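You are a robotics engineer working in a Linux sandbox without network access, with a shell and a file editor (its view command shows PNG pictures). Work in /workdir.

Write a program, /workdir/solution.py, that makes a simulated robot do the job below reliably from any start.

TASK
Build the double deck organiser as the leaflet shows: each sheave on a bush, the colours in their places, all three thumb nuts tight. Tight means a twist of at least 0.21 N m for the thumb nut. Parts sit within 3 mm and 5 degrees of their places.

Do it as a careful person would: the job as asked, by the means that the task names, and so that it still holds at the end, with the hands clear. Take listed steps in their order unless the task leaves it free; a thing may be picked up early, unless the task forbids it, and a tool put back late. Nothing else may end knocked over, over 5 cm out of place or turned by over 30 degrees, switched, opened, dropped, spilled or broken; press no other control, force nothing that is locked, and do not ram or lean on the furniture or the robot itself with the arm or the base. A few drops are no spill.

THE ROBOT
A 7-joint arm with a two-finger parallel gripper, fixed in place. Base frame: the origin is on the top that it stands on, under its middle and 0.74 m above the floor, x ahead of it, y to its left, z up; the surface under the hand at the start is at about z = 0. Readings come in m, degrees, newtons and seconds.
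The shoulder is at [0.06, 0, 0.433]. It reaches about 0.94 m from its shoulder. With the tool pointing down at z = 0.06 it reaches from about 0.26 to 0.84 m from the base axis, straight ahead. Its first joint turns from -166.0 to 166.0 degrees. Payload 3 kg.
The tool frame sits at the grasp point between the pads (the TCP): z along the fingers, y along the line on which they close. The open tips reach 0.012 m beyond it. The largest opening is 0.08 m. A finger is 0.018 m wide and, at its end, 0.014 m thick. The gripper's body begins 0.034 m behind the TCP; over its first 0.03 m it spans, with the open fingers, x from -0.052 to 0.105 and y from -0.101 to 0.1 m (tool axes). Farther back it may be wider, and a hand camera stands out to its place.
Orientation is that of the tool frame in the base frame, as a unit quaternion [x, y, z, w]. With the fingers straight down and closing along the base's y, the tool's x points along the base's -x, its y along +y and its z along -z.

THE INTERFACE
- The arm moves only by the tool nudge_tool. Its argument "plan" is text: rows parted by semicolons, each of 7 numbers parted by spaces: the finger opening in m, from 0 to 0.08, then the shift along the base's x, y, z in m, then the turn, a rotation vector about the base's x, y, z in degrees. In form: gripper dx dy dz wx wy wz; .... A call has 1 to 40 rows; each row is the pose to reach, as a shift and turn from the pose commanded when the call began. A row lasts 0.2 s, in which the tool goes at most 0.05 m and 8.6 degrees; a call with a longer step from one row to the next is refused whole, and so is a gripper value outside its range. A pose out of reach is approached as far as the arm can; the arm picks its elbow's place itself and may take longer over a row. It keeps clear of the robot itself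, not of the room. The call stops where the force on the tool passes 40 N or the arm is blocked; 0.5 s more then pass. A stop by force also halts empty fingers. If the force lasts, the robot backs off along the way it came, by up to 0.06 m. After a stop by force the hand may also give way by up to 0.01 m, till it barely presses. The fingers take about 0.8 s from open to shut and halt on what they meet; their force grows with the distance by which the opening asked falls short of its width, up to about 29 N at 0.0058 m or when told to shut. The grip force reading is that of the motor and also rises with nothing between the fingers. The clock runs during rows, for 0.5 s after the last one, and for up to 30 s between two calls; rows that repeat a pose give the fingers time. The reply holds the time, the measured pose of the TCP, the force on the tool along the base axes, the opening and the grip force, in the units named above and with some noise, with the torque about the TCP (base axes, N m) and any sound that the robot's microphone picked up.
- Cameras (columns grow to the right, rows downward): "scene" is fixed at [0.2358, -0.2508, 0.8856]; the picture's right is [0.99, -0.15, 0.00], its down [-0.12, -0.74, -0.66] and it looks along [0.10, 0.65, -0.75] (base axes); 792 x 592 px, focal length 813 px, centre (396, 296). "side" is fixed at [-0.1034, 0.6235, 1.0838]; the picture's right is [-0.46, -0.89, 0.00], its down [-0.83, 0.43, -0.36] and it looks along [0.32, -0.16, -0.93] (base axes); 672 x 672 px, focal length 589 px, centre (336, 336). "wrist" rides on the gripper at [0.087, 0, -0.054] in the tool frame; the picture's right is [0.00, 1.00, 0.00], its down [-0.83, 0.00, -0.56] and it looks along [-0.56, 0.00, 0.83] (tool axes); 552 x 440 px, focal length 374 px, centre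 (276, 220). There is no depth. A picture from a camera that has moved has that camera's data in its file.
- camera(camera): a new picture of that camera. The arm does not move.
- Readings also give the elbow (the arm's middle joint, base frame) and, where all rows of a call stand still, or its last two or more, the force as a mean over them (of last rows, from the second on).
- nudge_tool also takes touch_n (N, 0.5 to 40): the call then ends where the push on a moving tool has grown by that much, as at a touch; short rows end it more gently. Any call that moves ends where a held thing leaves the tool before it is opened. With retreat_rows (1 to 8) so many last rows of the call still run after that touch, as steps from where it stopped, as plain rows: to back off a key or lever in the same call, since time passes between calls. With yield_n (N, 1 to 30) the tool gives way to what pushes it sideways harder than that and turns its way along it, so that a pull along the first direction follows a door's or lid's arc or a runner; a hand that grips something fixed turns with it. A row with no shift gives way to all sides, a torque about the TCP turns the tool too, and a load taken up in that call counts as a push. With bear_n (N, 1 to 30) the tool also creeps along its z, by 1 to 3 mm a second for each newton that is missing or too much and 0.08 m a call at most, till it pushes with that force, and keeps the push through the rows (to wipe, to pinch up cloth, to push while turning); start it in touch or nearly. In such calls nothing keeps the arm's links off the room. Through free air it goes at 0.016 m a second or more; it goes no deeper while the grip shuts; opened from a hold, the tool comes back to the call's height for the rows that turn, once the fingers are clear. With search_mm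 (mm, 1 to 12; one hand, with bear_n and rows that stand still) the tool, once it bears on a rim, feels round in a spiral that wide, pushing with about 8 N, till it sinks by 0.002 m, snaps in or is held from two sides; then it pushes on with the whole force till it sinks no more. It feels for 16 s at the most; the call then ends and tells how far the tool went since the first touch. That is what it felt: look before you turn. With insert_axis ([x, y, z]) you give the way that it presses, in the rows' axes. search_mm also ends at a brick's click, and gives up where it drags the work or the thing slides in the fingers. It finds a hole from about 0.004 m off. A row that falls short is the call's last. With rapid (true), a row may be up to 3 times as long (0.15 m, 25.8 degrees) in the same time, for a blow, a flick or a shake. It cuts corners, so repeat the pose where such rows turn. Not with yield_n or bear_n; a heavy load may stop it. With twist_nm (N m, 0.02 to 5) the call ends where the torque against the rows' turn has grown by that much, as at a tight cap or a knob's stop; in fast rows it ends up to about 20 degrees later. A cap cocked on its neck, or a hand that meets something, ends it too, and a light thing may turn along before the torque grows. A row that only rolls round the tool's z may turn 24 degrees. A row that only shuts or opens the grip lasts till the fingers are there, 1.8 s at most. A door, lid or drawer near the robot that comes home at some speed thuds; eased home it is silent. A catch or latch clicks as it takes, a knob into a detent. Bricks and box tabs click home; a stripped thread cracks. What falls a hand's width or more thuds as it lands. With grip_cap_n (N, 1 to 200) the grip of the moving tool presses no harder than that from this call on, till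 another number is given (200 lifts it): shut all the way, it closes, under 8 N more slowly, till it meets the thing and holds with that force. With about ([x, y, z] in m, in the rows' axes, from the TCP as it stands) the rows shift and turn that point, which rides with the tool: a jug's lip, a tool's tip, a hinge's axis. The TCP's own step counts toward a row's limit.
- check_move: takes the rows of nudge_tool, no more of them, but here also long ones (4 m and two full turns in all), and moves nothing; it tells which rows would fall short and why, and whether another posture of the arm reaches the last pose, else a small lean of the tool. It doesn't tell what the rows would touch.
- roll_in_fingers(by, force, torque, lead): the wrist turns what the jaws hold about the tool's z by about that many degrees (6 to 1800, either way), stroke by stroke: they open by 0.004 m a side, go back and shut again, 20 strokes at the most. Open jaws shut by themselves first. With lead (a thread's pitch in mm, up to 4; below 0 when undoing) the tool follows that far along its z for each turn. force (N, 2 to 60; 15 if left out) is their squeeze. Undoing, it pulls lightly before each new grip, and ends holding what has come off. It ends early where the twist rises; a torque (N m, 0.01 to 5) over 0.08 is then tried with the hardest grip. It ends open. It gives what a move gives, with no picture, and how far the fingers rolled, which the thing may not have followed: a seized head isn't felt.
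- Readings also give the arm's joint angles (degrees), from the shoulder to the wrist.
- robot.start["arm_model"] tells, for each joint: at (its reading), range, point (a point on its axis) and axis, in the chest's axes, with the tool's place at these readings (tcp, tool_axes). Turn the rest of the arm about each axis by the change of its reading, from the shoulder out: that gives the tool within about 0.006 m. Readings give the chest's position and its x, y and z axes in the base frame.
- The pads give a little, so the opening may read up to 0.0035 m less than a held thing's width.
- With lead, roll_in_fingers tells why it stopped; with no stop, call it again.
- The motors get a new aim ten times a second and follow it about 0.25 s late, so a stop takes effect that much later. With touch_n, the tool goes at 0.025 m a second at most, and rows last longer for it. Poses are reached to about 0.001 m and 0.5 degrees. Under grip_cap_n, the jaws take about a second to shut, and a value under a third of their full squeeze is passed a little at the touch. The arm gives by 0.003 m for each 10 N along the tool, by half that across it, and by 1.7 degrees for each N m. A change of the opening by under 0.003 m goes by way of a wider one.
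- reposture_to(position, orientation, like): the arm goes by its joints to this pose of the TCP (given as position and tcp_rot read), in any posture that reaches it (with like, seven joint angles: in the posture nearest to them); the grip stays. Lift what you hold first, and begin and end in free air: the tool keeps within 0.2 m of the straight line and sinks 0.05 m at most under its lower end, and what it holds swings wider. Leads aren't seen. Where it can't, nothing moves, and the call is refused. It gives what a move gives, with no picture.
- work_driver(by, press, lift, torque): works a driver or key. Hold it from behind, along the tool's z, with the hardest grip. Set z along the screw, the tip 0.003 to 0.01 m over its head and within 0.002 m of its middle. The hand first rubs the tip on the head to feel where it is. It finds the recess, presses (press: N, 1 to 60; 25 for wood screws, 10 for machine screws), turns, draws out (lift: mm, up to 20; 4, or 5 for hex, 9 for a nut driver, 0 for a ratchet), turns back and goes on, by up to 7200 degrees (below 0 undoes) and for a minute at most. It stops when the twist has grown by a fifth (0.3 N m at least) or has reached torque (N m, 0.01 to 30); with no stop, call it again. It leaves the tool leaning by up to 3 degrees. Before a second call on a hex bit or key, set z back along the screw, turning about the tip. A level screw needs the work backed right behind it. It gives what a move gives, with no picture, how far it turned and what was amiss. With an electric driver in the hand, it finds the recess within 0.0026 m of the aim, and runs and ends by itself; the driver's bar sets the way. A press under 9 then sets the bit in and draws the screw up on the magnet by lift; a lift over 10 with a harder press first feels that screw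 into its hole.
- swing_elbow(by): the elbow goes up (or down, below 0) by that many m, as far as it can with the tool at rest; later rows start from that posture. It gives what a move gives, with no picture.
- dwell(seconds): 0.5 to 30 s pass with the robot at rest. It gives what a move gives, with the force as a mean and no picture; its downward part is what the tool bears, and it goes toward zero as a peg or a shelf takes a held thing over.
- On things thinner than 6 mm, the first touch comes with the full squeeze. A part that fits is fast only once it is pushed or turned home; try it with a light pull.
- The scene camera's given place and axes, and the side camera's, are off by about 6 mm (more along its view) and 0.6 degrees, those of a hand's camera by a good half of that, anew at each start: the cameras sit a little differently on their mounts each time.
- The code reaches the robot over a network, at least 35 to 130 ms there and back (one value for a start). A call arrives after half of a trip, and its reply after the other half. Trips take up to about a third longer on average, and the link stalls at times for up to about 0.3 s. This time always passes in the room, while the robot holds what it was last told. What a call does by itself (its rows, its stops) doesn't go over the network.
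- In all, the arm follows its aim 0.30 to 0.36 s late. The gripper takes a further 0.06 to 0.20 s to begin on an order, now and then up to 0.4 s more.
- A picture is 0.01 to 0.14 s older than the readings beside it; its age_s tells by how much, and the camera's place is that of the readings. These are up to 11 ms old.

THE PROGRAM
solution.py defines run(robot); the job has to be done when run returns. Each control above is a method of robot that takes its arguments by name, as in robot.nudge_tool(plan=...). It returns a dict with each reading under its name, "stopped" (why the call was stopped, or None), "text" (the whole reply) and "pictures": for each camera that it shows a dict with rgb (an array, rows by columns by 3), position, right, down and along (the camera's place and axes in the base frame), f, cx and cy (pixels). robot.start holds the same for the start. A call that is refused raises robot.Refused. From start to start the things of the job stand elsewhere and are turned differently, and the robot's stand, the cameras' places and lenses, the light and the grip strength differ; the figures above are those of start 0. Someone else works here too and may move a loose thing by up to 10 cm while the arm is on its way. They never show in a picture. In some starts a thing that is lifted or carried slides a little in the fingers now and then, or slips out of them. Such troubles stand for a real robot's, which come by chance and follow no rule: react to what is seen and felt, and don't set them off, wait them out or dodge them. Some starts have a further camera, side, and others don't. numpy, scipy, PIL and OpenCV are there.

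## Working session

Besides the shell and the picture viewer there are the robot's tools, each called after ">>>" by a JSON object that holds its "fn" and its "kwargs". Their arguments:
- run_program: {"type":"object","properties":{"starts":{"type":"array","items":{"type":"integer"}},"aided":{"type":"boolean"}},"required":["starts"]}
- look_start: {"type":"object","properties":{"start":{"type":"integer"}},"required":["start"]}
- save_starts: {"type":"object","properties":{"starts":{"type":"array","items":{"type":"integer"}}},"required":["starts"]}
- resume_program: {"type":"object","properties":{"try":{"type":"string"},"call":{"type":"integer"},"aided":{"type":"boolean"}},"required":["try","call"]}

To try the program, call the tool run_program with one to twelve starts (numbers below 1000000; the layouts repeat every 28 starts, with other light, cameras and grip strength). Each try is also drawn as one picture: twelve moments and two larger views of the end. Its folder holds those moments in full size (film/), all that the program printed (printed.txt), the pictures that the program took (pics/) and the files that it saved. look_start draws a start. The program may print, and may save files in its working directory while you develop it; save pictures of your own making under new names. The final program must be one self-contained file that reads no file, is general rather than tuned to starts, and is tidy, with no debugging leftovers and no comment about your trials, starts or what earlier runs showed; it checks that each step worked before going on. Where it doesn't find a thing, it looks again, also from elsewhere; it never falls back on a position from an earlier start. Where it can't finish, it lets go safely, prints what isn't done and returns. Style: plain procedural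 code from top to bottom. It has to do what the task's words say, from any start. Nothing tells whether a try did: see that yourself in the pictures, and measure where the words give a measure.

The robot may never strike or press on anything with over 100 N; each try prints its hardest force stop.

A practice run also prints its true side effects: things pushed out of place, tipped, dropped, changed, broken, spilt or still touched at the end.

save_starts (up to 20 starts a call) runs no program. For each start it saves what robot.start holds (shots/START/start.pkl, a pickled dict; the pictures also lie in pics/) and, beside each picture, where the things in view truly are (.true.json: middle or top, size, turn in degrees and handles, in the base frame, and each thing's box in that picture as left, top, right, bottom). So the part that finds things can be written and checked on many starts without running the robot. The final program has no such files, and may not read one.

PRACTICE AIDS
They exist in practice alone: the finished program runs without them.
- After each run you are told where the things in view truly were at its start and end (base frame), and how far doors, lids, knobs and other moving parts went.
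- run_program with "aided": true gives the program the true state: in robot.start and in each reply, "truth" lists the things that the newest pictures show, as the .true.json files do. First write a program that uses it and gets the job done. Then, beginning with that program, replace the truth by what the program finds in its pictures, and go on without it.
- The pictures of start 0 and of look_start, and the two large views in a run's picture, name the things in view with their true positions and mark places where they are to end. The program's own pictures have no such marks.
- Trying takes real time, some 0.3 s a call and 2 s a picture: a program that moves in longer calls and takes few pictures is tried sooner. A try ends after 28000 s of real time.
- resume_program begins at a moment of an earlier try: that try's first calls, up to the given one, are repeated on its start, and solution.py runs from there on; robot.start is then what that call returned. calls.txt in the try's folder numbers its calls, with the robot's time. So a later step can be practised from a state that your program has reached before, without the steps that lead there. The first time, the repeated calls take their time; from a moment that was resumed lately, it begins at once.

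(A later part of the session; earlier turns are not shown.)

```bash
cd /workdir; cat src/i_work.py
```

```text
# ---------------------------------------------------------------- keeping track of the parts

def forget(job, part):
    job["parts"] = [other for other in job["parts"] if other is not part]


def missing(job, name):
    return sum(part["name"] == name for part in job["parts"]) < sum(step[0] == name for step in job["steps"])


def level_finds(job, views, centre, half, with_plates):
    """The parts that these views show standing level round a place, unless something hides them."""
    found = find_rings(views, centre, half, 0.001, job["tint"])
    if with_plates:
        found += find_plates(views, centre, half, 0.002, job["tint"])
    heights, eyes = solid_heights(dict(job, parts=[])), np.array([view["eye"] for view in views])
    return [part for part in sift_finds(job, found) if in_sight(job["room"], heights, eyes, part["at"] + 0.014 * UP).any()]


def update_parts(job, views, found):
    """Forget the parts that have left their places, and take in the finds that make up for missing ones."""
    for part in job["parts"]:
        table, seen = table_votes(views, 0.7 * body(part)[None] + 0.3 * part["at"])
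        doubted = table.sum() > 0.3 * seen.sum() + 3 or any(
            other["name"] == part["name"] and overlap(part, other) for other in found)
        if doubted and pin_down(views, part, 0.004)["score"] < 0.35:
            forget(job, part)
    for part in found:
        if missing(job, part["name"]) and not any(overlap(part, other) for other in job["parts"]):
            job["parts"].append(part)


def floor_for(job, kind):
    """How high the solid things stand, but for those that fit into a part's bore."""
    bore = PLATE_HOLE if kind == "plate" else RINGS[kind][1]
    return cv2.morphologyEx(solid_heights(job).clip(0), cv2.MORPH_OPEN, disc(int(bore / CELL) + 1))


def could_lie(job, kind, places):
    """For each place, whether a part's middle could be there: clear of the solid things, and borne by something."""
    under = cells(job["room"], places)
    support = cv2.dilate(height_map(job).clip(0) * (job["room"]["fixed"] < 0), disc(15))[under]
    return ((places[:, 2] > floor_for(job, kind)[under] + HEIGHT[kind] / 2 - 0.003)
            & (places[:, 2] < support + WIDTH[kind] / 2 + 0.005) & (np.hypot(*places[:, :2].T) < 0.95))


def believable(job, views, found, least):
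    """The finds that fit the pictures and what is known of the table; of those in one place, the best."""
    kind, fitting, kept = found[0]["kind"], [], []
    floor = cv2.erode(floor_for(job, kind), disc(2))
    floor[np.isclose(floor, STAND[1][2])] = 0.0  # the stand overhangs the table
    for part, possible in zip(found, could_lie(job, kind, np.array([part["at"] for part in found]))):
        sunk = np.mean(body(part)[:, 2] < floor[cells(job["room"], body(part))] - 0.003)
        if possible and sunk < 0.06 and part["score"] > least + 0.15 * (kind == "plate"):
            fitting.append(part)
    for part in fitting:
        near = [other for other in fitting if np.linalg.norm(part["at"] - other["at"]) < 0.012]
        if part is near[0] and any(has_its_colour(views, other) for other in near):
            kept.append(part)
    return kept


def without_false_edges(job, view, kind, target):
    """The view without what could pass for a part: the leaflets for a plate; long edges and its likes for a ring."""
    if kind == "plate":
        return without_hidden(job["room"], cv2.dilate(job["room"]["fixed"], disc(5)) + 0.008, view, 0.0)
    view = dict(without_long_edges(view, kind, target), telling=np.uint8(view["free"]))
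    for part in job["parts"]:
        if part["kind"] == kind or part["name"] == LOOKS_LIKE.get(kind):
            discount([view], body(part))
    return dict(view, free=view["telling"] > 0)


def find_fallen(job, views, name, centre):
    """The likeliest parts of this name round a place, in any pose."""
    kind = name.split()[-1]
    grid = level_grid(centre, 0.1 if kind == "plate" else 0.22, 0.004, HEIGHT[kind] / 2)
    spots = (grid[:, :, None] + np.arange(0.0, 0.095, 0.004)[:, None] * UP).reshape(-1, 3)
    spots = spots[could_lie(job, kind, spots) & ~job["room"]["foreign"][cells(job["room"], spots)]]
    if not len(spots):
        return []
    views = [without_false_edges(job, view, kind, centre) for view in views]
    if kind == "plate":
        found = believable(job, views, find_poses(views, name, *poses_on_holes(views, job["base"], centre)), 0.3)
        if found:
            return found
    else:
        spots = spots[np.argsort(-roundness(views, kind, spots))[:{"bush": 3000, "nut": 5000, "sheave": 15000}[kind]]]
    poses = scattered_poses(kind, spots, min(40000 + 10 * len(spots), 160000), job["base"][2], 20.0)
    return believable(job, views, find_poses(views, name, *poses), 0.3)


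def refit(job, views, part):
    """The whole pose of a part, from close views of where it was expected. None if it is not there."""
    spots = part["at"] + np.mgrid[-3:4, -3:4, -3:4].reshape(3, -1).T * 0.004
    views = [without_false_edges(job, view, part["kind"], part["at"]) for view in views]
    views = [without_hidden(job["room"], solid_heights(job), view, part["at"][2]) for view in views]
    poses = scattered_poses(part["kind"], spots, 12000, bearing(part["axes"][:, 0]), 3.0)
    found = believable(job, views, find_poses(views, part["name"], *poses), 0.4 - 0.04 * job["searches"])
    return dict(found[0], tries=part["tries"]) if found else None


def inspect(job, part):
    """Look at a part closely from three sides. None if it is not there."""
    forget(job, part)
    views = look_round(job, part["at"], part["at"][2] + 0.17, 3)
    seen = refit(job, views, part) if views else None
    trace(job, "inspect", views=[views], part=part, seen=seen, name=part["name"], parts=job["parts"], built=job["built"])
    if seen:
        job["parts"].append(seen)
        update_rack(job["room"], views, seen)
    return seen


def search_places(job, centre):
    """Places to look at, from a centre outward over the table."""
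    grid = level_grid(centre, 0.6, 0.2, 0.008, job["base"][2]).reshape(-1, 3)
    under = cells(job["room"], grid)
    near_table = cv2.dilate((job["room"]["bare"] & job["room"]["open"]).astype(np.uint8), disc(40))[under]
    heights = solid_heights(job)[under]
    places = grid[(near_table > 0) & (heights < 0.1) & (np.linalg.norm(grid[:, :2] - job["base"][:2], axis=1) < 0.55)]
    return [np.r_[centre[:2], 0.008], *sorted(places, key=lambda place: np.linalg.norm(place[:2] - centre[:2]))[:14]]


def search(job, name):
    """Look for a part where it was last, and then farther off. None if it is nowhere to be seen."""
    centre = job["base"] if job["lost"] is None else job["lost"]
    job["lost"], ruled_out = None, []
    set_fingers(job, 0.08)
    for place in search_places(job, centre):
        place[2] += np.clip(height_map(job)[cells(job["room"], place)], 0.0, STUD_TOP)
        views = look_round(job, place, 0.32, 3)
        if not views:
            continue
        known = [id(part) for part in job["parts"]]
        update_parts(job, views, level_finds(job, views, place, 0.26, "plate" in name))
        for fallen in (False, True):
            if fallen:
                candidates = find_fallen(job, views, name, place)
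            else:
                candidates = [part for part in job["parts"] if part["name"] == name and id(part) not in known]
            trace(job, "search", views=[views], found=candidates, name=name, place=np.round(place, 3), parts=job["parts"], built=job["built"])
            for candidate in candidates[:3]:
                forget(job, candidate)
                if all(np.linalg.norm(candidate["at"] - other) > 0.008 for other in ruled_out + job["out of reach"]):
                    part = inspect(job, candidate)
                    if part:
                        return part
                    ruled_out.append(candidate["at"])
    job["searches"] += 1
    return None


def look_from_above(job, part):
    """The part as the camera shows it from over the grip. None unless that is plainly it."""
    views = [view_with_table(job)]
    seen = pin_down(views, part, 0.006)
    trace(job, "close", views=[views], part=part, seen=seen, shift=np.round(1e3 * (seen["at"] - part["at"]), 1))
    if seen["score"] < 0.55 or not has_its_colour(views, seen):
        return None
    forget(job, part)
    job["parts"].append(seen)
    return seen


def next_part(job, name, stud):
    """The part of this name to deal with next, freshly seen from close by. None if it is not found."""
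    alike = [part for part in job["parts"] if part["name"] == name]
    if missing(job, name) and (job["lost"] is not None or not alike):
        part = search(job, name)
        return part if part and stud_through(job, part) in (None, stud) else None
    if not alike:
        return None
    part = min(alike, key=lambda part: ({stud: 0, None: 1}.get(stud_through(job, part), 2), 0.5 * part["sure"]
                                        + 0.1 * part["tries"] + np.linalg.norm(part["at"][:2] - job["base"][:2])))
    choice = part["sure"] and hover_to_grip(job, part)
    seen = (choice and not choice["hidden"] and look_from_above(job, part)) or inspect(job, part)
    job["lost"] = None if seen else part["at"]
    return seen


# ---------------------------------------------------------------- picking up and setting down

def holds(job):
    return job["reading"]["opening"] > 0.003


def holds_squarely(job):
    return job["held"]["square"] and abs(job["reading"]["opening"] + 0.001 - job["held"]["width"]) < 0.003


def held_part(job):
    """The held part, where the fingers have it now."""
    held, axes = job["held"], measured_axes(job)
    return dict(held["part"], at=job["reading"]["position"] + axes @ held["offset"], axes=axes @ held["axes"])


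def check_for_loss(job):
    if job["held"] and not holds(job):
        print("the", job["held"]["part"]["name"], "left the fingers")
        trace(job, "LOSS", name=job["held"]["part"]["name"], pose=np.round(job["pose"], 3))
        job["lost"], job["held"] = job["pose"][:3].copy(), None


def lower(job, pose, touch, step):
    """Go down to a pose, or till something is in the way. True if the tool got there."""
    return move(job, pose, step, touch_n=touch) or job["pose"][2] < pose[2] + 0.001


def rise_to(job, height):
    for _ in range(2):
        if job["pose"][2] < height - 0.002:
            move(job, lifted(job["pose"], height), 0.02)
            check_for_loss(job)


def view_of_hand(job):
    view = take_view(job)
    view["free"][:] = True
    return view


def close_on(job, part, width, square):
    """Shut the fingers on a part and note where it is between them. True if they hold it."""
    if abs(set_fingers(job, 0.0) + 0.001 - width) > (0.003 if square else 0.005):
        set_fingers(job, min(max(width, job["reading"]["opening"]) + 0.008, 0.08))
        return False
    axes = measured_axes(job)
    offset = (part["at"] - job["reading"]["position"]) @ axes * [1, 0, 1]
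    job["held"] = {"part": part, "offset": offset, "axes": axes.T @ part["axes"], "width": width, "square": square,
                   "points": (body(part) - part["at"]) @ axes + offset, "grip": job["pose"].copy(),
                   "lean": lean_in_hand(part, job["pose"][None])[0]}
    if square:
        job["held"]["axes"] = TOOL_DOWN
    return True


def check_grip(job):
    """See where along the pads the part has come to lie."""
    view, expected = view_of_hand(job), held_part(job)
    seen = pin_down([view], expected, 0.006)
    shift = (seen["at"] - expected["at"]) @ measured_axes(job) * (seen["score"] > 0.35)
    trace(job, "inhand", view=view, part=expected, shift=np.round(1e3 * shift, 2), score=round(seen["score"], 2))
    job["held"]["seen"] = job["held"]["offset"] + shift
    job["held"]["offset"][0] += shift[0] * (1.0 if abs(shift[0]) > 0.0012 else 0.5)


def check_slide(job):
    """See whether the part has slid down between the pads, and allow for it."""
    view, part = view_of_hand(job), held_part(job)
    drops = np.arange(-0.001, 0.012, 0.00025)
    places = job["reading"]["position"] + measured_axes(job) @ job["held"]["seen"] - drops[:, None] * UP
    scores = pose_scores([view], part["kind"], places, np.tile(part["axes"], (len(drops), 1, 1)), False)
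    trace(job, "slide", view=view, part=part, drop=round(1e3 * drops[scores.argmax()], 2), score=round(scores.max(), 2))
    if scores.max() > 0.3 and drops[scores.argmax()] > 0.0008:
        job["held"]["offset"][2] += drops[scores.argmax()]


def hover_over(job, choices):
    """Go over the best of these choices with the fingers opened to suit. None if there is none."""
    if choices and choices[0]["opening"] < job["opening"] - 0.0005:
        set_fingers(job, choices[0]["opening"])
    choice = go_to_best(job, choices, HOVER)
    if choice and abs(job["opening"] - choice["opening"]) > 0.0005:
        set_fingers(job, choice["opening"])
    return choice


def hover_to_grip(job, part):
    plain = [choice for choice in grip_choices(job, part, False) if choice["cost"] < 5.5 and choice["square"]]
    return hover_over(job, plain) or hover_over(job, grip_choices(job, part, True))


def drag(job, part):
    """Draw a part out of a place where the fingers cannot get round it. False if no finger can reach it."""
    choice = hover_over(job, drag_choices(job, part))
    trace(job, "drag", name=part["name"], choice=choice)
    if not choice:
        return False
    pose = choice["pose"]
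    job["failed"].append(pose)
    lower(job, shifted(pose, 0.02 * UP), 4.0, 0.02)
    if not move(job, shifted(pose, -0.004 * UP), 0.002, touch_n=3.0) and job["pose"][2] < pose[2] + 0.015:
        start = job["pose"].copy()
        send(job, np.array([shifted(start, share * choice["way"]) for share in np.linspace(0, 1, 40)]),
             bear_n=3.0, insert_axis=[0.0, 0.0, -1.0], touch_n=15.0)
        adopt_measured_pose(job)
        part["at"] = part["at"] + (job["pose"] - start)[:3] * [1, 1, 0]
    rise_to(job, pose[2] + HOVER)
    return True


def pick(job, part):
    """Grip and lift a part, or draw it into the open where that cannot be done or keeps failing. True if it is held."""
    loose = stud_through(job, part) is None
    dragged = loose and len(job["failed"]) % 4 == 3 and drag(job, part)
    choice = not dragged and hover_to_grip(job, part)
    part["sure"], part["tries"] = False, part["tries"] + 1
    if not choice:
        if loose and not dragged and not drag(job, part) and part["tries"] > 2:
            forget(job, part)
            job["out of reach"].append(part["at"])
        return False
    pose = choice["pose"]
    trace(job, "grip", name=part["name"], cost=round(choice["cost"], 1), width=choice["width"], opening=round(choice["opening"], 3), square=choice["square"], pose=np.round(pose, 4))
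    if (lower(job, shifted(pose, 0.02 * UP), 6.0, 0.02) and lower(job, pose, 4.0, 0.005)
            and close_on(job, part, choice["width"], choice["square"])):
        forget(job, part)
        if choice["square"]:
            check_grip(job)
    else:
        job["failed"].append(pose)
    rise_to(job, pose[2] + HOVER)
    return job["held"] is not None


def let_go(job):
    job["held"] = None
    set_fingers(job, min(job["reading"]["opening"] + 0.009, 0.08))


def set_down(job):
    """Put the held part on a clear spot of the table or, failing that, back where it was."""
    choice = go_to_best(job, set_down_choices(job), 0.05)
    if not choice and holds(job):
        choice = go_to_best(job, [{"pose": job["held"]["grip"]}], HOVER)
    trace(job, "setdown", choice=choice, lean=round(job["held"]["lean"]))
    if choice and lower(job, shifted(choice["pose"], 0.015 * UP), 6.0, 0.015):
        lower(job, shifted(choice["pose"], -0.002 * UP), 3.0, 0.003)
    check_for_loss(job)
    if choice and job["held"]:
        job["parts"].append(held_part(job))
        let_go(job)
    rise_to(job, 0.1)


# ---------------------------------------------------------------- putting the parts in their places

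def over_stud(job, stud, height, offset):
    """Poses with a point of the tool at a height on a stud's line and the jaws across the row, the nearer first."""
    place = on_base(job["base"], [stud, 0.0, height])
    yaws = yaw_within_range(job["base"][2] + np.array([0.0, 180.0]), place)
    costs = abs(yaws - job["pose"][3]) + 9 * (abs(yaws - bearing(place) - np.mean(YAW_RANGE)) - 125).clip(0)
    poses = [np.r_[place, yaw, 0.0, 0.0] for yaw in yaws[np.argsort(costs)]]
    return [shifted(pose, -tool_axes(pose) @ offset) for pose in poses]


def go_over_stud(job, stud, height, offset):
    return go_to_best(job, [{"pose": pose} for pose in over_stud(job, stud, height, offset)], 0.0) is not None


def held_foot(job):
    """The middle of the held part's underside, in the tool's frame."""
    return job["held"]["offset"] + HEIGHT[job["held"]["part"]["kind"]] / 2 * UP


def underside(job):
    return job["reading"]["position"][2] - held_foot(job)[2]


def bring_over(job, stud):
    """Carry the held part to just over its stud. True if it is still squarely in the hand."""
    if not (holds_squarely(job) and go_over_stud(job, stud, STUD_TOP + 0.018, held_foot(job)) and holds_squarely(job)):
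        return False
    check_slide(job)
    lower(job, over_stud(job, stud, STUD_TOP + 0.004, held_foot(job))[0], 6.0, 0.006)
    return holds_squarely(job)


def rub(job):
    """Bear on the held part and work it about a little."""
    angles = np.linspace(0, 6 * np.pi, 36)
    wobble = np.zeros((len(angles), 6))
    wobble[:, 0], wobble[:, 1], wobble[:, 3] = 0.0012 * np.cos(angles), 0.0012 * np.sin(angles), 0.8 * np.sin(1.7 * angles)
    send(job, job["pose"] + abs(np.sin(angles / 6))[:, None] ** 0.5 * wobble, bear_n=8.0)


def feel_down(job, stud, seat):
    """Feel the held part down its stud, working it free where it catches. True if it is well on."""
    kind = job["held"]["part"]["kind"]
    floor = max(NUT_START if kind == "nut" else seat, LOWEST_TCP - held_foot(job)[2])
    on = {"nut": NUT_START + 0.002, "sheave": seat + HEIGHT["bush"] - 0.004}.get(kind, STUD_TOP - 0.01)
    goal = over_stud(job, stud, floor - 0.001, held_foot(job))[0]
    catches = 0
    while catches < 4 and holds_squarely(job) and underside(job) > floor + 0.002:
        before = underside(job)
        move(job, goal, 0.003, touch_n=8.0)
        trace(job, "insert", name=job["held"]["part"]["name"], under=round(underside(job), 4), force=job["reading"]["force"], off=np.round(1e3 * (job["reading"]["position"] - goal[:3]), 1))
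        if holds_squarely(job) and underside(job) > max(before - 0.001, floor + 0.002):
            catches += 1
            if catches % 2:
                send(job, np.array([job["pose"]] * 3), bear_n=8.0, search_mm=2.0 if underside(job) < on else 5.0)
            else:
                rub(job)
            adopt_measured_pose(job)
            trace(job, "catch", n=catches, stopped=job["reading"]["stopped"], under=round(underside(job), 4))
        goal[:2] = job["pose"][:2]
    return holds_squarely(job) and underside(job) < on


def feel_top(job, part, stud, seat):
    """Press on a part with the finger tips, either side of the stud. How far is its top above where it belongs?"""
    top = seat + HEIGHT[part["kind"]]
    pose = over_stud(job, stud, top - 0.003, TIP * UP)[0]
    rise_to(job, max(job["pose"][2], top + TIP) + 0.018)
    job["opening"] = 0.028 if part["kind"] == "sheave" else 0.0135
    move(job, np.r_[pose[:2], job["pose"][2], pose[3:]], 0.015)
    set_fingers(job, job["opening"])
    touched = not move(job, pose, 0.003, touch_n=6.0) or job["reading"]["force"][2] > 2.5
    excess = job["reading"]["position"][2] - TIP - top
    trace(job, "feel", name=part["name"], excess=round(1e3 * excess, 1), force=job["reading"]["force"], touched=touched)
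    rise_to(job, max(STUD_TOP + 0.04, job["pose"][2] + 0.02))
    return excess if touched else -1.0


def grip_again(job, part, stud, height):
    """Take hold of a part that sits on its stud with its underside at this height."""
    kind = part["kind"]
    part = dict(part, at=on_base(job["base"], [stud, 0.0, height + HEIGHT[kind] / 2]), axes=turn_z(job["base"][2]))
    pose = over_stud(job, stud, max(height + 0.003 * (kind != "plate"), LOWEST_TCP - TIP), TIP * UP)[0]
    set_fingers(job, WIDTH[kind] + 0.014)
    move(job, np.r_[pose[:2], job["pose"][2], pose[3:]], 0.015)
    return lower(job, pose, 6.0, 0.005) and close_on(job, part, WIDTH[kind], True)


def roll_nut(job, **how):
    """Turn the nut in the fingers. Why that ended early, or None."""
    job["reading"] = job["robot"].roll_in_fingers(force=25, **how)
    job["opening"] = job["reading"]["opening"]
    adopt_measured_pose(job)
    trace(job, "roll", rolled=job["reading"].get("fingers rolled"), stopped=job["reading"]["stopped"], pose=np.round(job["pose"], 4))
    return job["reading"]["stopped"]


def bears_twist(job, stud, seat, twist):
    """Grip the nut afresh and turn it on slowly. True if it resists with this twist."""
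    set_fingers(job, 0.04)
    start = over_stud(job, stud, max(seat + 0.003, job["pose"][2] - TIP - 0.001), TIP * UP)[0] + [0, 0, 0, 16, 0, 0]
    if not move(job, start) or abs(set_fingers(job, 0.0) - WIDTH["nut"]) > 0.004:
        return False
    borne = job["reading"]["ft_torque"][2]
    send(job, job["pose"] - np.arange(1, 41)[:, None] * [0, 0, 0, 0.8, 0, 0], twist_nm=max(twist - borne, 0.02))
    trace(job, "twist", before=borne, turned=round(job["pose"][3] - start[3], 2), stopped=job["reading"]["stopped"], after=job["reading"]["ft_torque"][2])
    return "torque" in (job["reading"]["stopped"] or "")


def screw_down(job, stud, seat):
    """Run the held nut down its stud and tighten it. True if it then bears the twist."""
    lowest = seat + held_foot(job)[2] - 0.0015
    job["held"] = None
    for _ in range(7):
        turn = (job["pose"][2] - lowest) * 1000 / PITCH * 360
        if roll_nut(job, by=float(np.clip(turn, 180, 1800)), torque=SEATING_TWIST, lead=PITCH if turn > 0 else 0.1):
            break
    return any(bears_twist(job, stud, seat, twist) for twist in TWISTS)


def settle(job, part, stud, seat):
    """Leave a part on its stud and check it, taking it again if it is not home. True once it is."""
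    nut = part["kind"] == "nut"
    for tries_left in (3, 2, 1, 0):
        tight = nut and job["held"] is not None and screw_down(job, stud, seat)
        let_go(job)
        excess = feel_top(job, part, stud, seat)
        if abs(excess) < 0.0013 and tight == nut:
            home = on_base(job["base"], [stud, 0.0, seat + HEIGHT[part["kind"]] / 2])
            job["built"].append(body(dict(part, at=home, axes=turn_z(job["base"][2]))))
            return True
        if not tries_left or excess < -0.002 or not grip_again(job, part, stud, seat + excess):
            break
        if tight:
            roll_nut(job, by=-900, lead=-PITCH)
            set_fingers(job, 0.0)
        if not feel_down(job, stud, seat):
            break
    if not job["held"]:
        job["lost"] = job["pose"][:3].copy()
    return False


def put_on(job, part, stud, seat):
    """One try at getting a part from where it is to its place. True if it is felt to sit there."""
    if stud_through(job, part) == stud and part["axes"][2, 2] > 0.85:
        if not go_over_stud(job, stud, STUD_TOP + 0.035, TIP * UP):
            return False
        forget(job, part)
    elif not (pick(job, part) and bring_over(job, stud) and feel_down(job, stud, seat)):
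        return False
    return settle(job, part, stud, seat)


def fit(job, name, stud, seat):
    """Put a part of this name in its place. False if that fails time and again."""
    job.update({"failed": [], "out of reach": [], "searches": 0})
    for _ in range(40):
        part = next_part(job, name, stud)
        if part and put_on(job, part, stud, seat):
            return True
        check_for_loss(job)
        rise_to(job, STUD_TOP + 0.04)
        if job["held"]:
            set_down(job)
        if job["held"] or job["searches"] == 3:
            break
    return False


def get_to_know(job):
    """Find the base, the room round it and the parts. False if the base is not clearly seen."""
    base = locate_base(job)
    if base is None:
        return False
    wide, close = survey(job, base, WIDE_LOOKS), survey(job, base, CLOSE_LOOKS)
    matches = match_features(wide + close)
    if len(matches) < 5:
        return False
    job["mount"], base, support = calibrate(wide + close, matches, base)
    if support < 300:
        return False
    job["base"] = base = face_label(wide + close, base)
    job["tint"] = table = table_tint(wide + close, base)
    job["room"] = room = map_room(wide, matches, base, table)
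    found = find_rings(wide, base, 0.55, 0.001, table) + find_plates(wide, base, 0.45, 0.002, table)
    job["parts"] = [dict(part, sure=True) for part in sift_finds(job, found)]
    map_other_things(room, wide, base, job["parts"])
    job["built"] = [on_base(base, block((-x, -y, 0), (x, y, z), 0.05)) for x, y, z in (WOOD, BED)]
    room["studs"] = heights_of(room, [on_base(base, drum(0.004, 0.0, STUD_TOP, 0.004) + [stud, 0, 0]) for stud in STUDS])
    trace(job, "survey", base=np.round(base, 4), support=support, n=len(job["parts"]), views=(wide, close), room=job["room"], parts=job["parts"], mount=job["mount"])
    return True


def build(job):
    if any(get_to_know(job) for _ in range(3)):
        while job["steps"] and fit(job, *job["steps"][0]):
            job["steps"].pop(0)


def leave(job):
    if job["held"]:
        set_down(job)
    rise_to(job, 0.2)


def run(robot):
    steps = [(name, stud, seat) for names, seat in LAYERS for name, stud in zip(names, STUDS if len(names) == 3 else [0.0])]
    job = {"robot": robot, "reading": robot.start, "opening": 0.08, "mount": np.zeros(6), "steps": steps,
           "held": None, "lost": None, "failed": []}
    adopt_measured_pose(job)
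    for stage in (build, leave):
        try:
            stage(job)
        except robot.Refused as refusal:
            print("the robot refused a call:", refusal)
    print("not done: " + ", ".join(step[0] for step in steps) if steps else "the organiser is built and its nuts are tight")
```

```bash
cd /workdir; cat src/h_plan.py
```

```text
# ---------------------------------------------------------------- finding a way

def hand_points(opening, with_gap=False):
    """Points on the fingers, the gripper, its camera and the wrist; also on the gap between the tips if asked."""
    finger = np.concatenate([block((-0.009, opening / 2, z - 0.012), (0.009, opening / 2 + thick, z), 0.006)
                             for z, thick in FINGER])
    gap = [block((-0.008, -opening / 2, 0.01), (0.008, opening / 2, TIP), 0.008)] if with_gap else []
    return np.concatenate([finger, finger * [1, -1, 1], *gap, block(*CAMERA_BODY, 0.007) @ CAMERA_AXES.T + CAMERA_IN_TOOL,
                           *(block(low, high, 0.009) for low, high in HAND),
                           drum(0.046, -0.15, -0.105, 0.015), drum(0.055, -0.29, -0.15, 0.02)])


def solid_heights(job, without=None):
    """How high everything solid stands but one part; the thin studs and the open rack are left out."""
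    solids = job["built"] + [body(part) for part in job["parts"] if part is not without]
    return np.maximum(heights_of(job["room"], solids), job["room"]["fixed"])


def height_map(job, without=None):
    """How high everything stands but the part that is to be gripped; -1 over bare table."""
    heights = np.maximum(solid_heights(job, without), job["room"]["studs"])
    on_rack = without and without["kind"] == "plate" and body(without)[:, 2].min() > RACK_TOP - 0.003
    return heights if on_rack else np.maximum(heights, job["room"]["rack"])


def with_margins(heights):
    return [cv2.dilate(heights, disc(round(margin / CELL))) + margin for margin in MARGINS]


def clearance(room, levels, points, poses):
    """For each pose, the widest margin by which these points of the tool keep off everything."""
    margins = np.zeros(len(poses))
    for batch in np.array_split(np.arange(len(poses)), 1 + len(poses) // 200) if len(poses) else []:
        world = np.float32(points) @ np.float32(tool_axes(poses[batch])).transpose(0, 2, 1)
        world += poses[batch, None, :3]
        under = np.ravel_multi_index(cells(room, world), levels[0].shape)
        passed = sum((world[..., 2] > level.take(under)).all(axis=1) for level in levels)
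        margins[batch] = np.r_[0.0, MARGINS][passed * (world[..., 2].min(axis=1) > 0.001)]
    return margins


def in_sight(room, heights, eyes, target):
    points = target + np.geomspace(0.02, 1.0, 80)[:, None, None] * (eyes - target)
    return (points[..., 2] > heights[cells(room, points)]).all(axis=0)


def without_hidden(room, heights, view, height):
    """The view without the pixels in which something higher hides what lies at this height."""
    rows, columns = view["free"].shape
    ways = rays(view, np.mgrid[0:columns:2, 0:rows:2].T.reshape(-1, 2))
    ways /= ways[:, 2:].clip(None, -0.05)
    hidden = np.any([heights[cells(room, view["eye"] + ways * (level - view["eye"][2]))] > level
                     for level in height + np.arange(0.005, 0.075, 0.003)], axis=0)
    hidden = cv2.resize(np.uint8(hidden).reshape(-1, (columns + 1) // 2), (columns, rows))
    return dict(view, free=view["free"] & (hidden == 0))


def wrist_reach(poses):
    axes = tool_axes(poses)
    flange = poses[:, :3] - 0.21 * axes[..., 2] - SHOULDER
    inward = -flange + axes[..., 2] * (flange * axes[..., 2]).sum(axis=1, keepdims=True)
    return np.linalg.norm(flange + 0.088 * inward / np.linalg.norm(inward, axis=1, keepdims=True), axis=1)


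def arm_strain(poses):
    """How far the wrist would be outside the range in which the arm is at ease; much more where it is out of reach."""
    reach = wrist_reach(poses)
    return abs(reach - reach.clip(*EASY_REACH)) + 30 * abs(reach - reach.clip(*FULL_REACH))


def lifted(pose, height):
    """The pose at this height or more, moved out from the robot where the arm cannot fold so tightly."""
    outward = turn_z(bearing(pose[:3] - SHOULDER))[:, 0]
    poses = np.array([shifted(pose, max(height - pose[2], 0.0) * UP + way * outward) for way in np.arange(0.0, 0.2, 0.005)])
    return poses[np.argmax(wrist_reach(poses) > FULL_REACH[0] + 0.005)] if height > pose[2] else pose


def pose_costs(job, levels, points, poses):
    """What speaks against each pose: a small margin, a strained arm, a lean, a long turn and having failed before."""
    failed = sum((abs(poses - pose) < (0.008, 0.008, 0.004, 14, 7, 7)).all(axis=1) for pose in job["failed"])
    return (0.016 / clearance(job["room"], levels, points, poses).clip(1e-6) + 80 * arm_strain(poses)
            + abs(poses[:, 3:] - [job["pose"][3], 0.0, 0.0]) @ [1 / 300, 1 / 12, 1 / 20] + 4 * failed)


def cheapest_first(choices):
    return sorted(choices, key=lambda choice: choice["cost"])


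def way_is_clear(job, levels, points, stops):
    """A wide margin all the way; only its ends may be as tight as they are."""
    legs = []
    for start, goal in zip(stops, stops[1:]):
        length = np.linalg.norm(goal[:3] - start[:3]) + np.radians(abs(goal[3:] - start[3:])) @ [0.11, 0.25, 0.25]
        legs.append(between(start, goal, np.linspace(0, 1, 2 + int(length / 0.012))))
    poses = np.concatenate(legs)
    margins = clearance(job["room"], levels, points, poses)
    needed = np.full(len(poses), MARGINS[-1])
    for end in (0, -1):
        needed[np.linalg.norm(poses[:, :2] - poses[end, :2], axis=1) < 0.04] = 0.0
    tight = max(min(margins[0], margins[-1]) - 0.0021, MARGINS[0] * (margins[0] > 0))
    return (margins >= np.maximum(needed, tight)).all() and margins[-1] > 0


def find_way(job, goal, then=()):
    """Stops on the lowest clear way to a goal, turning over the base if there is no room elsewhere."""
    start = job["pose"]
    points = hand_points(job["reading"]["opening"])
    if job["held"]:
        points = np.r_[points, job["held"]["points"]]
    levels = with_margins(height_map(job))
    refused = []
    for height in min(start[2], goal[2]) + np.array([0.0, 0.03, 0.07, 0.12, 0.18, 0.25, 0.32]):
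        first, last = lifted(start, height), lifted(goal, height)
        hubs = [np.r_[job["base"][:2] * share, max(height, 0.15)] for share in (1.0, 0.75)]
        for middle in [[], *([np.r_[hub, start[3:]], np.r_[hub, goal[3:]]] for hub in hubs)]:
            stops = [start, first, *middle, last, goal]
            stops = [stop for before, stop in zip(stops, stops[1:]) if abs(stop - before).max() > 1e-4] or [goal]
            if refused.count(len(middle)) < 3 and way_is_clear(job, levels, points, [start, *stops]):
                reason = objection(job, [*stops, *then])
                if not reason or "no clear posture" in reason:
                    return None if reason else stops
                refused.append(len(middle))
    return None


def follow(job, stops):
    return all(move(job, stop, 0.03) for stop in stops)


def coax(job, place):
    """Go straight to a place, turning the hand back wherever the last joint is at its end."""
    for _ in range(6):
        if move(job, np.r_[place, job["pose"][3:]], 0.03):
            return True
        ease = np.clip(job["reading"]["joint angles"][6] + np.mean(YAW_RANGE), -20, 20)
        move(job, job["pose"] + [0, 0, 0, ease, 0, 0], touch_n=5.0)
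    return False


def unwind(job):
    """Bring an arm that has twisted itself back to its easy posture, high over the table."""
    angle = bearing(job["base"])
    pose = np.r_[turn_z(angle) @ [0.42, 0.0, 0.36], angle, 0.0, 0.0]
    if coax(job, lifted(job["pose"], pose[2])[:3]) and coax(job, pose[:3]):
        try:
            job["reading"] = job["robot"].reposture_to(
                position=pose[:3].tolist(), orientation=Rotation.from_matrix(tool_axes(pose)).as_quat().tolist(),
                like=[angle, -10.0, 0.0, 152.0, 0.0, 38.0, 0.0])
            adopt_measured_pose(job)
        except job["robot"].Refused:
            print("the arm keeps its posture")


def twistedness(job):
    """How far the upper arm or the forearm is rolled from its easy posture."""
    return max(abs(job["reading"]["joint angles"][n]) for n in (2, 4))


def near_any(pose, others, tolerances):
    return any((abs(pose - other) < tolerances).all() for other in others)


def go_to_best(job, choices, hover):
    """Go so high over the best of these choices that the arm can reach. None if there is none."""
    if choices and not job["held"] and twistedness(job) > 120:
        unwind(job)
    if job["reading"]["elbow"][2] < 0.5:
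        job["reading"] = job["robot"].swing_elbow(by=0.25)
    for again in (False, True):
        refused = []
        for choice in choices:
            pose = choice["pose"]
            if len(refused) < 12 and not near_any(pose, refused, (0.04, 0.04, 0.04, 18, 7, 10)):
                stops = find_way(job, lifted(pose, pose[2] + hover), [pose] if hover else [])
                if stops and follow(job, stops):
                    return choice
                if stops and job["reading"]["stopped"]:
                    return None
                refused.append(pose)
        if again or not refused or twistedness(job) < 60:
            return None
        unwind(job)


def look_round(job, target, height, count):
    """Pictures of a place from several sides, each unlike those before."""
    heights = height_map(job)
    poses = np.array([viewpoint(target, height + rise, yaw, tilt)
                      for rise in (0.0, 0.06, 0.14) for yaw in range(0, 360, 15) for tilt in (0, 15, 30)])
    eyes = poses[:, :3] + tool_axes(poses) @ CAMERA_IN_TOOL
    turned = poses[:, 3] - np.degrees(np.arctan2(poses[:, 1], poses[:, 0])) - np.mean(YAW_RANGE)
    good = ((clearance(job["room"], with_margins(heights), hand_points(job["reading"]["opening"]), poses) == MARGINS[-1])
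            & in_sight(job["room"], solid_heights(job), eyes, target + 0.014 * UP) & (abs(turned) < np.ptp(YAW_RANGE) / 2)
            & (arm_strain(poses) < 0.2))
    hidden = np.mean([~in_sight(job["room"], heights, eyes, target + point) for point in drum(0.008, 0, 0, 0.007)], axis=0)
    costs = 10 * eyes[:, 2] + 80 * arm_strain(poses) + poses[:, 5] / 50 + 2 * hidden
    views = []
    for _ in range(count):
        order = np.argsort(costs + abs(poses[:, 3] - job["pose"][3]) / 150)
        if not go_to_best(job, [{"pose": poses[n]} for n in order if good[n]], 0.0):
            break
        views.append(view_with_table(job))
        costs += 30 * (0.6 * height - np.linalg.norm((eyes - views[-1]["eye"])[:, :2], axis=1)).clip(0)
    return views


def view_with_table(job):
    view = take_view(job)
    return dict(view, table=bare_table(view, job["tint"]), telling=view["free"])


# ---------------------------------------------------------------- choosing how to handle a part

def stud_through(job, part):
    """The stud that passes through a part, if any."""
    studs = [0.0] if part["kind"] == "plate" else STUDS
    slack = WIDTH[part["kind"]] / 5
    on = [stud for stud in studs if np.hypot(*(on_base(job["base"], [stud, 0, 0]) - part["at"])[:2]) < slack]
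    return on[0] if on and body(part)[:, 2].min() < STUD_TOP - 0.004 else None


def lean_in_hand(part, poses):
    """The tilt at which a part, gripped at these poses, would be upright."""
    axis = part["axes"][:, 2] @ tool_axes(poses)
    lean = np.degrees(np.arctan2(axis[:, 0], -axis[:, 2]))
    return lean if part["kind"] == "nut" else wrap(2 * lean - 24) / 2 + 12


def grip_turns(part, tilts):
    """Turns of the tool with the jaws across a part or, where it stands on edge, on its faces: (poses, widths)."""
    axis = part["axes"][:, 2] * np.copysign(1.0, part["axes"][2, 2])
    first = bearing(part["axes"][:, 0] if part["kind"] == "plate" or axis[2] > 0.9999 else axis)
    poses = turned_poses(yaws_round(part["at"], first, 180.0 if part["kind"] == "plate" else 5.0), [0.0], tilts)
    sideways = tool_axes(poses)[..., 1] @ axis
    on_faces = abs(sideways) > 0.99 * np.hypot(*axis[:2]) + (axis[2] > 0.4)
    poses[:, 4] = np.where(on_faces, np.degrees(np.arcsin(axis[2])) * np.sign(sideways),
                           np.degrees(np.arctan2(-sideways, axis[2] + 1e-3)))
    good = abs(poses[:, 4]) < (33 if part["kind"] == "plate" else 16)
    if part["kind"] == "plate" and not on_faces.any():
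        poses[:, 4] -= poses[:, 4].clip(-22, 22) * (body(part)[:, 2].min() < 0.006 or abs(axis[2]) < 0.97)
        poses[:, 5] -= lean_in_hand(part, poses * [1, 1, 1, 1, 1, 0])
    return poses[good], np.where(on_faces, HEIGHT[part["kind"]], WIDTH[part["kind"]])[good]


def grip_offsets(part, width, awkward):
    """Where the open jaws may be, from a part's middle: (cost, along, aside, lift, opening), best first."""
    plate = part["kind"] == "plate"
    far = 0.013 if width == WIDTH["sheave"] else 0.0065
    ways = ((0.012, 0.024, 0.05, 0.075) if plate else (0.004, far))[:None if awkward else 1 + plate]
    alongs = (0.0, *ways, *-np.array(ways))
    asides = [(0.0, 0.006, 0.0), (0.0, 0.003, 0.5)]
    if awkward or plate:
        asides += [(share * (0.037 - width / 2), 0.003, 1.5 + abs(share)) for share in (0.5, -0.5, 1.0, -1.0)]
    lifts = (0.0,) if part["sure"] or not awkward else (0.0, 0.0028) if plate else (0.0, 0.003, 0.006)
    return sorted((cost + (50 if plate else 300) * abs(along) + 900 * lift, along, aside, lift,
                   min(width + 2 * (gap + abs(aside)), 0.08))
                  for along in alongs for aside, gap, cost in asides for lift in lifts)


def placed_for_grip(part, turns, width, along, aside, lift):
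    """These turns of the tool with the pads on a part; those that would barely catch it are left out."""
    kind, axes = part["kind"], tool_axes(turns)
    on_faces = width < WIDTH[kind]
    middle = part["at"] + part["axes"][:, 2] * (COLLAR[1] / 2 if kind == "nut" and not on_faces else 0.0)
    ahead = part["axes"][:, 0] if kind == "plate" else frames(np.tile(UP, (len(turns), 1)), axes[..., 1])[..., 1]
    pads = middle + along * ahead - aside * axes[..., 1]
    depth = abs(axes[:, 2]) @ [0.009, 0.0, PAD]
    if kind == "plate" and not on_faces:
        low_edge = pads[:, 2] - PLATE[1] * abs(axes[..., 1] @ part["axes"][:, 2])
        tips, top = np.maximum(low_edge - 0.0035, 0.0018) + lift, low_edge + 0.003
    else:
        tips = np.maximum(pads[:, 2] - depth, body(part)[:, 2].min() + 0.003) + lift
        top = part["at"][2] + (0.4 * WIDTH[kind] if on_faces else abs(part["axes"][2, 2]) * HEIGHT[kind] / 2)
    pads[:, 2] = tips + depth
    return np.column_stack([pads - axes[..., 2] * (TIP - PAD), turns[:, 3:]])[tips < top - 0.0025]


def grip_choices(job, part, awkward):
    """Ways to grip a part that keep clear of everything else, best first."""
    heights = height_map(job, part)
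    levels, choices = with_margins(heights), []
    plate, upright = part["kind"] == "plate", part["axes"][2, 2] > 0.9999
    turns, widths = grip_turns(part, [0] if not awkward else TILTS[:7] if plate else TILTS)
    for width in np.unique(widths):
        for cost, along, aside, lift, opening in grip_offsets(part, width, awkward):
            poses = placed_for_grip(part, turns[widths == width], width, along, aside, lift)
            if not len(poses) or sum(choice["cost"] < cost + 4 for choice in choices) > 30:
                continue
            costs = cost + pose_costs(job, levels, hand_points(opening, stud_through(job, part) is None), poses)
            lean = lean_in_hand(part, poses)
            square = (abs(lean) < 1.0) & (abs(tool_axes(poses)[..., 1] @ part["axes"][:, 2]) < 0.03) & (
                abs(along) < 0.03 if plate else upright and lift < 0.004 and abs(along) < 0.007)
            askew = abs(lean - lean.clip(min(TILTS), max(TILTS))) if width == WIDTH[part["kind"]] else 90.0
            eyes = poses[:, :3] + HOVER * UP + tool_axes(poses) @ CAMERA_IN_TOOL
            hidden = ~in_sight(job["room"], heights, eyes, part["at"] + 0.008 * UP) & part["sure"]
            totals = costs + 3 * hidden + (6.0 if plate else 2.0) * ~square + askew / 6
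            choices += [{"cost": totals[n], "pose": poses[n], "opening": opening, "width": width,
                         "square": square[n], "hidden": hidden[n]} for n in np.flatnonzero(costs < 20)]
    return cheapest_first(choices)


def roominess(job, without=None):
    """How good each cell is for a part to lie in, and which cells are bare table."""
    room, grid = job["room"], job["room"]["grid"]
    bare = cv2.morphologyEx(room["bare"].astype(np.uint8), cv2.MORPH_CLOSE, disc(20)) > 0
    bare &= room["open"] & (height_map(job, without) < 0)
    space = CELL * cv2.distanceTransform(bare.astype(np.uint8), cv2.DIST_L2, 5)
    reach = np.linalg.norm(grid, axis=2)
    return (space.clip(0, 0.07) - 0.08 * np.linalg.norm(grid[..., :2] - 0.8 * job["base"][:2], axis=2)
            - 0.5 * abs(reach - reach.clip(0.38, 0.62))), bare


def drag_ways(job, part):
    """The straight ways along which a part can slide, each as a list of ever longer (shift, cost)."""
    room, plate = job["room"], part["kind"] == "plate"
    worth, _ = roominess(job, part)
    inner = part["at"] + (0.75 if plate else 0.9) * (body(part) - part["at"])
    if plate:
        inner += np.outer((inner - part["at"]) @ part["axes"][:, 0] / 4, part["axes"][:, 0])
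    grips = part["at"] + np.outer([-0.07, 0.0, 0.07], part["axes"][:, 0]) * plate
    firm, loose = height_map(dict(job, parts=[]), part), solid_heights(job, part)
    ways = []
    for angle in np.r_[job["base"][2] + np.arange(0, 360, 22.5), bearing(part["axes"][:, 0]) + np.array([0, 180])]:
        shifts = np.outer(np.r_[0.0, DRAGS] * (2.5 if plate else 1.0), turn_z(angle)[:, 0])
        under = cells(room, inner + shifts[:, None])
        met, pushed = ((inner[:, 2] + 0.003 < heights[under]).sum(axis=1) for heights in (firm, loose))
        blocked = np.maximum.accumulate(met) > 1.1 * met[0] + 12 * plate
        pushes = np.maximum.accumulate(pushed) > 1.1 * pushed[0]
        gains = worth[cells(room, grips + shifts[:, None])].mean(axis=1) + 0.3 * np.r_[0.0, DRAGS]
        ways.append(list(zip(shifts[~blocked], (4 * pushes - 200 * (gains - gains[0]))[~blocked]))[1:])
    return ways


def drags_from(job, levels, spot, ways, opening, side):
    """Ways to put the tip of one finger, or of both shut, on a spot and to draw it along."""
    points = hand_points(opening)
    poses = turned_poses(yaws_round(spot, 0.0, 5.0), ROLLS + STEEP_ROLLS, TILTS + STEEP_TILTS)
    axes = tool_axes(poses)
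    lowest = -np.sign(axes[:, 2, :2].round(3)) * [0.009, 0.007 if side else 0.014]
    corners = np.column_stack([lowest, np.full(len(poses), TIP)])
    corners[:, 1] += side * (opening / 2 + 0.007)
    poses[:, :3] = spot - np.einsum("ijk,ik->ij", axes, corners)
    poses = poses[(arm_strain(poses) < 0.3) & (poses[:, 2] + (axes[:, 2] @ points.T).min(axis=1) > 0.004)]
    costs = pose_costs(job, levels, points, poses)
    best = np.argsort(costs)[:min(150, np.count_nonzero(costs < 35))]
    poses, costs, choices = poses[best], costs[best] + abs(side), []
    for way in ways:
        margins = MARGINS[-1]
        for shift, cost in way:
            margins = np.minimum(margins, clearance(job["room"], levels, points, shifted(poses, shift)))
            choices += [{"cost": costs[n] + 0.008 / margins[n] + cost, "pose": poses[n], "opening": opening, "way": shift}
                        for n in np.flatnonzero(margins)]
    return choices


def drag_spots(job, part):
    """Spots on a part's top, each with the ways in which a finger there draws it along without tipping it."""
    kind, upright, ways = part["kind"], abs(part["axes"][2, 2]), [way for way in drag_ways(job, part) if way]
    top = part["at"] + min(HEIGHT[kind] / max(upright, 0.01), WIDTH[kind]) / 2 * UP
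    spots = [] if kind == "sheave" and upright > 0.9 else [(top, ways)]
    if kind != "plate" and upright > 0.9:
        footing = COLLAR[0] if kind == "nut" else WIDTH[kind] / 2
        offsets = 0.6 * footing * np.array([turn_z(angle)[:, 0] for angle in job["base"][2] + np.arange(0, 360, 45)])
        tipping = [TABLE_FRICTION * HEIGHT[kind] * way[0][0] / np.linalg.norm(way[0][0]) for way in ways]
        for offset in offsets[np.argsort(-roominess(job, part)[0][cells(job["room"], top + offsets)])]:
            steady = [way for way, tip in zip(ways, tipping) if np.linalg.norm(offset + tip) < footing - 0.001]
            spots.append((top + offset, steady))
    return spots


def drag_choices(job, part):
    """Ways to draw a part toward more room with a finger on its top, best first."""
    levels, choices = with_margins(height_map(job, part)), []
    for spot, ways in drag_spots(job, part):
        for opening, side in ((0.0, 0), (0.08, 1), (0.08, -1)):
            choices += drags_from(job, levels, spot, ways, opening, side)
        if any(choice["cost"] < 6 for choice in choices):
            break
    return cheapest_first(choices)


def set_down_choices(job):
    """Poses that put the held part on a clear spot of the table, as nearly upright as may be, best first."""
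    held, grid = job["held"], job["room"]["grid"]
    worth, bare = roominess(job)
    levels = with_margins(np.where(bare, -1.0, height_map(job).clip(0.004)).astype(np.float32))
    hand = hand_points(held["width"] + 0.008)
    rolls = [20.0, -20.0] if job["reading"]["opening"] < HEIGHT["plate"] + 0.004 else [0.0]  # a plate on edge is to topple
    tilts = [*TILTS, np.clip(held["lean"], min(TILTS), max(TILTS))]
    choices = []
    for cell in peaks(worth, 15, -1.0)[:10]:
        poses = turned_poses(yaws_round(grid[cell], 0.0, 10.0), rolls, tilts)
        axes = tool_axes(poses)
        poses[:, :3] = grid[cell] - axes @ held["offset"]
        part_low, hand_low = ((axes[:, 2] @ points.T).min(axis=1) for points in (held["points"], hand))
        poses[:, 2] = 0.0012 - np.minimum(part_low, hand_low - 0.001)
        rising = axes[:, 2] @ held["axes"][:, 2]
        askew = np.degrees(np.arccos((rising if held["part"]["kind"] == "nut" else abs(rising)).clip(-1, 1)))
        costs = pose_costs(job, levels, np.r_[hand, held["points"]], poses) - 40 * worth[cell]
        totals = costs + np.minimum(askew, 48 + abs(askew - 90)) / 6
        choices += [{"cost": totals[n], "pose": poses[n]} for n in np.flatnonzero(costs < 20)]
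    return cheapest_first(choices)
```

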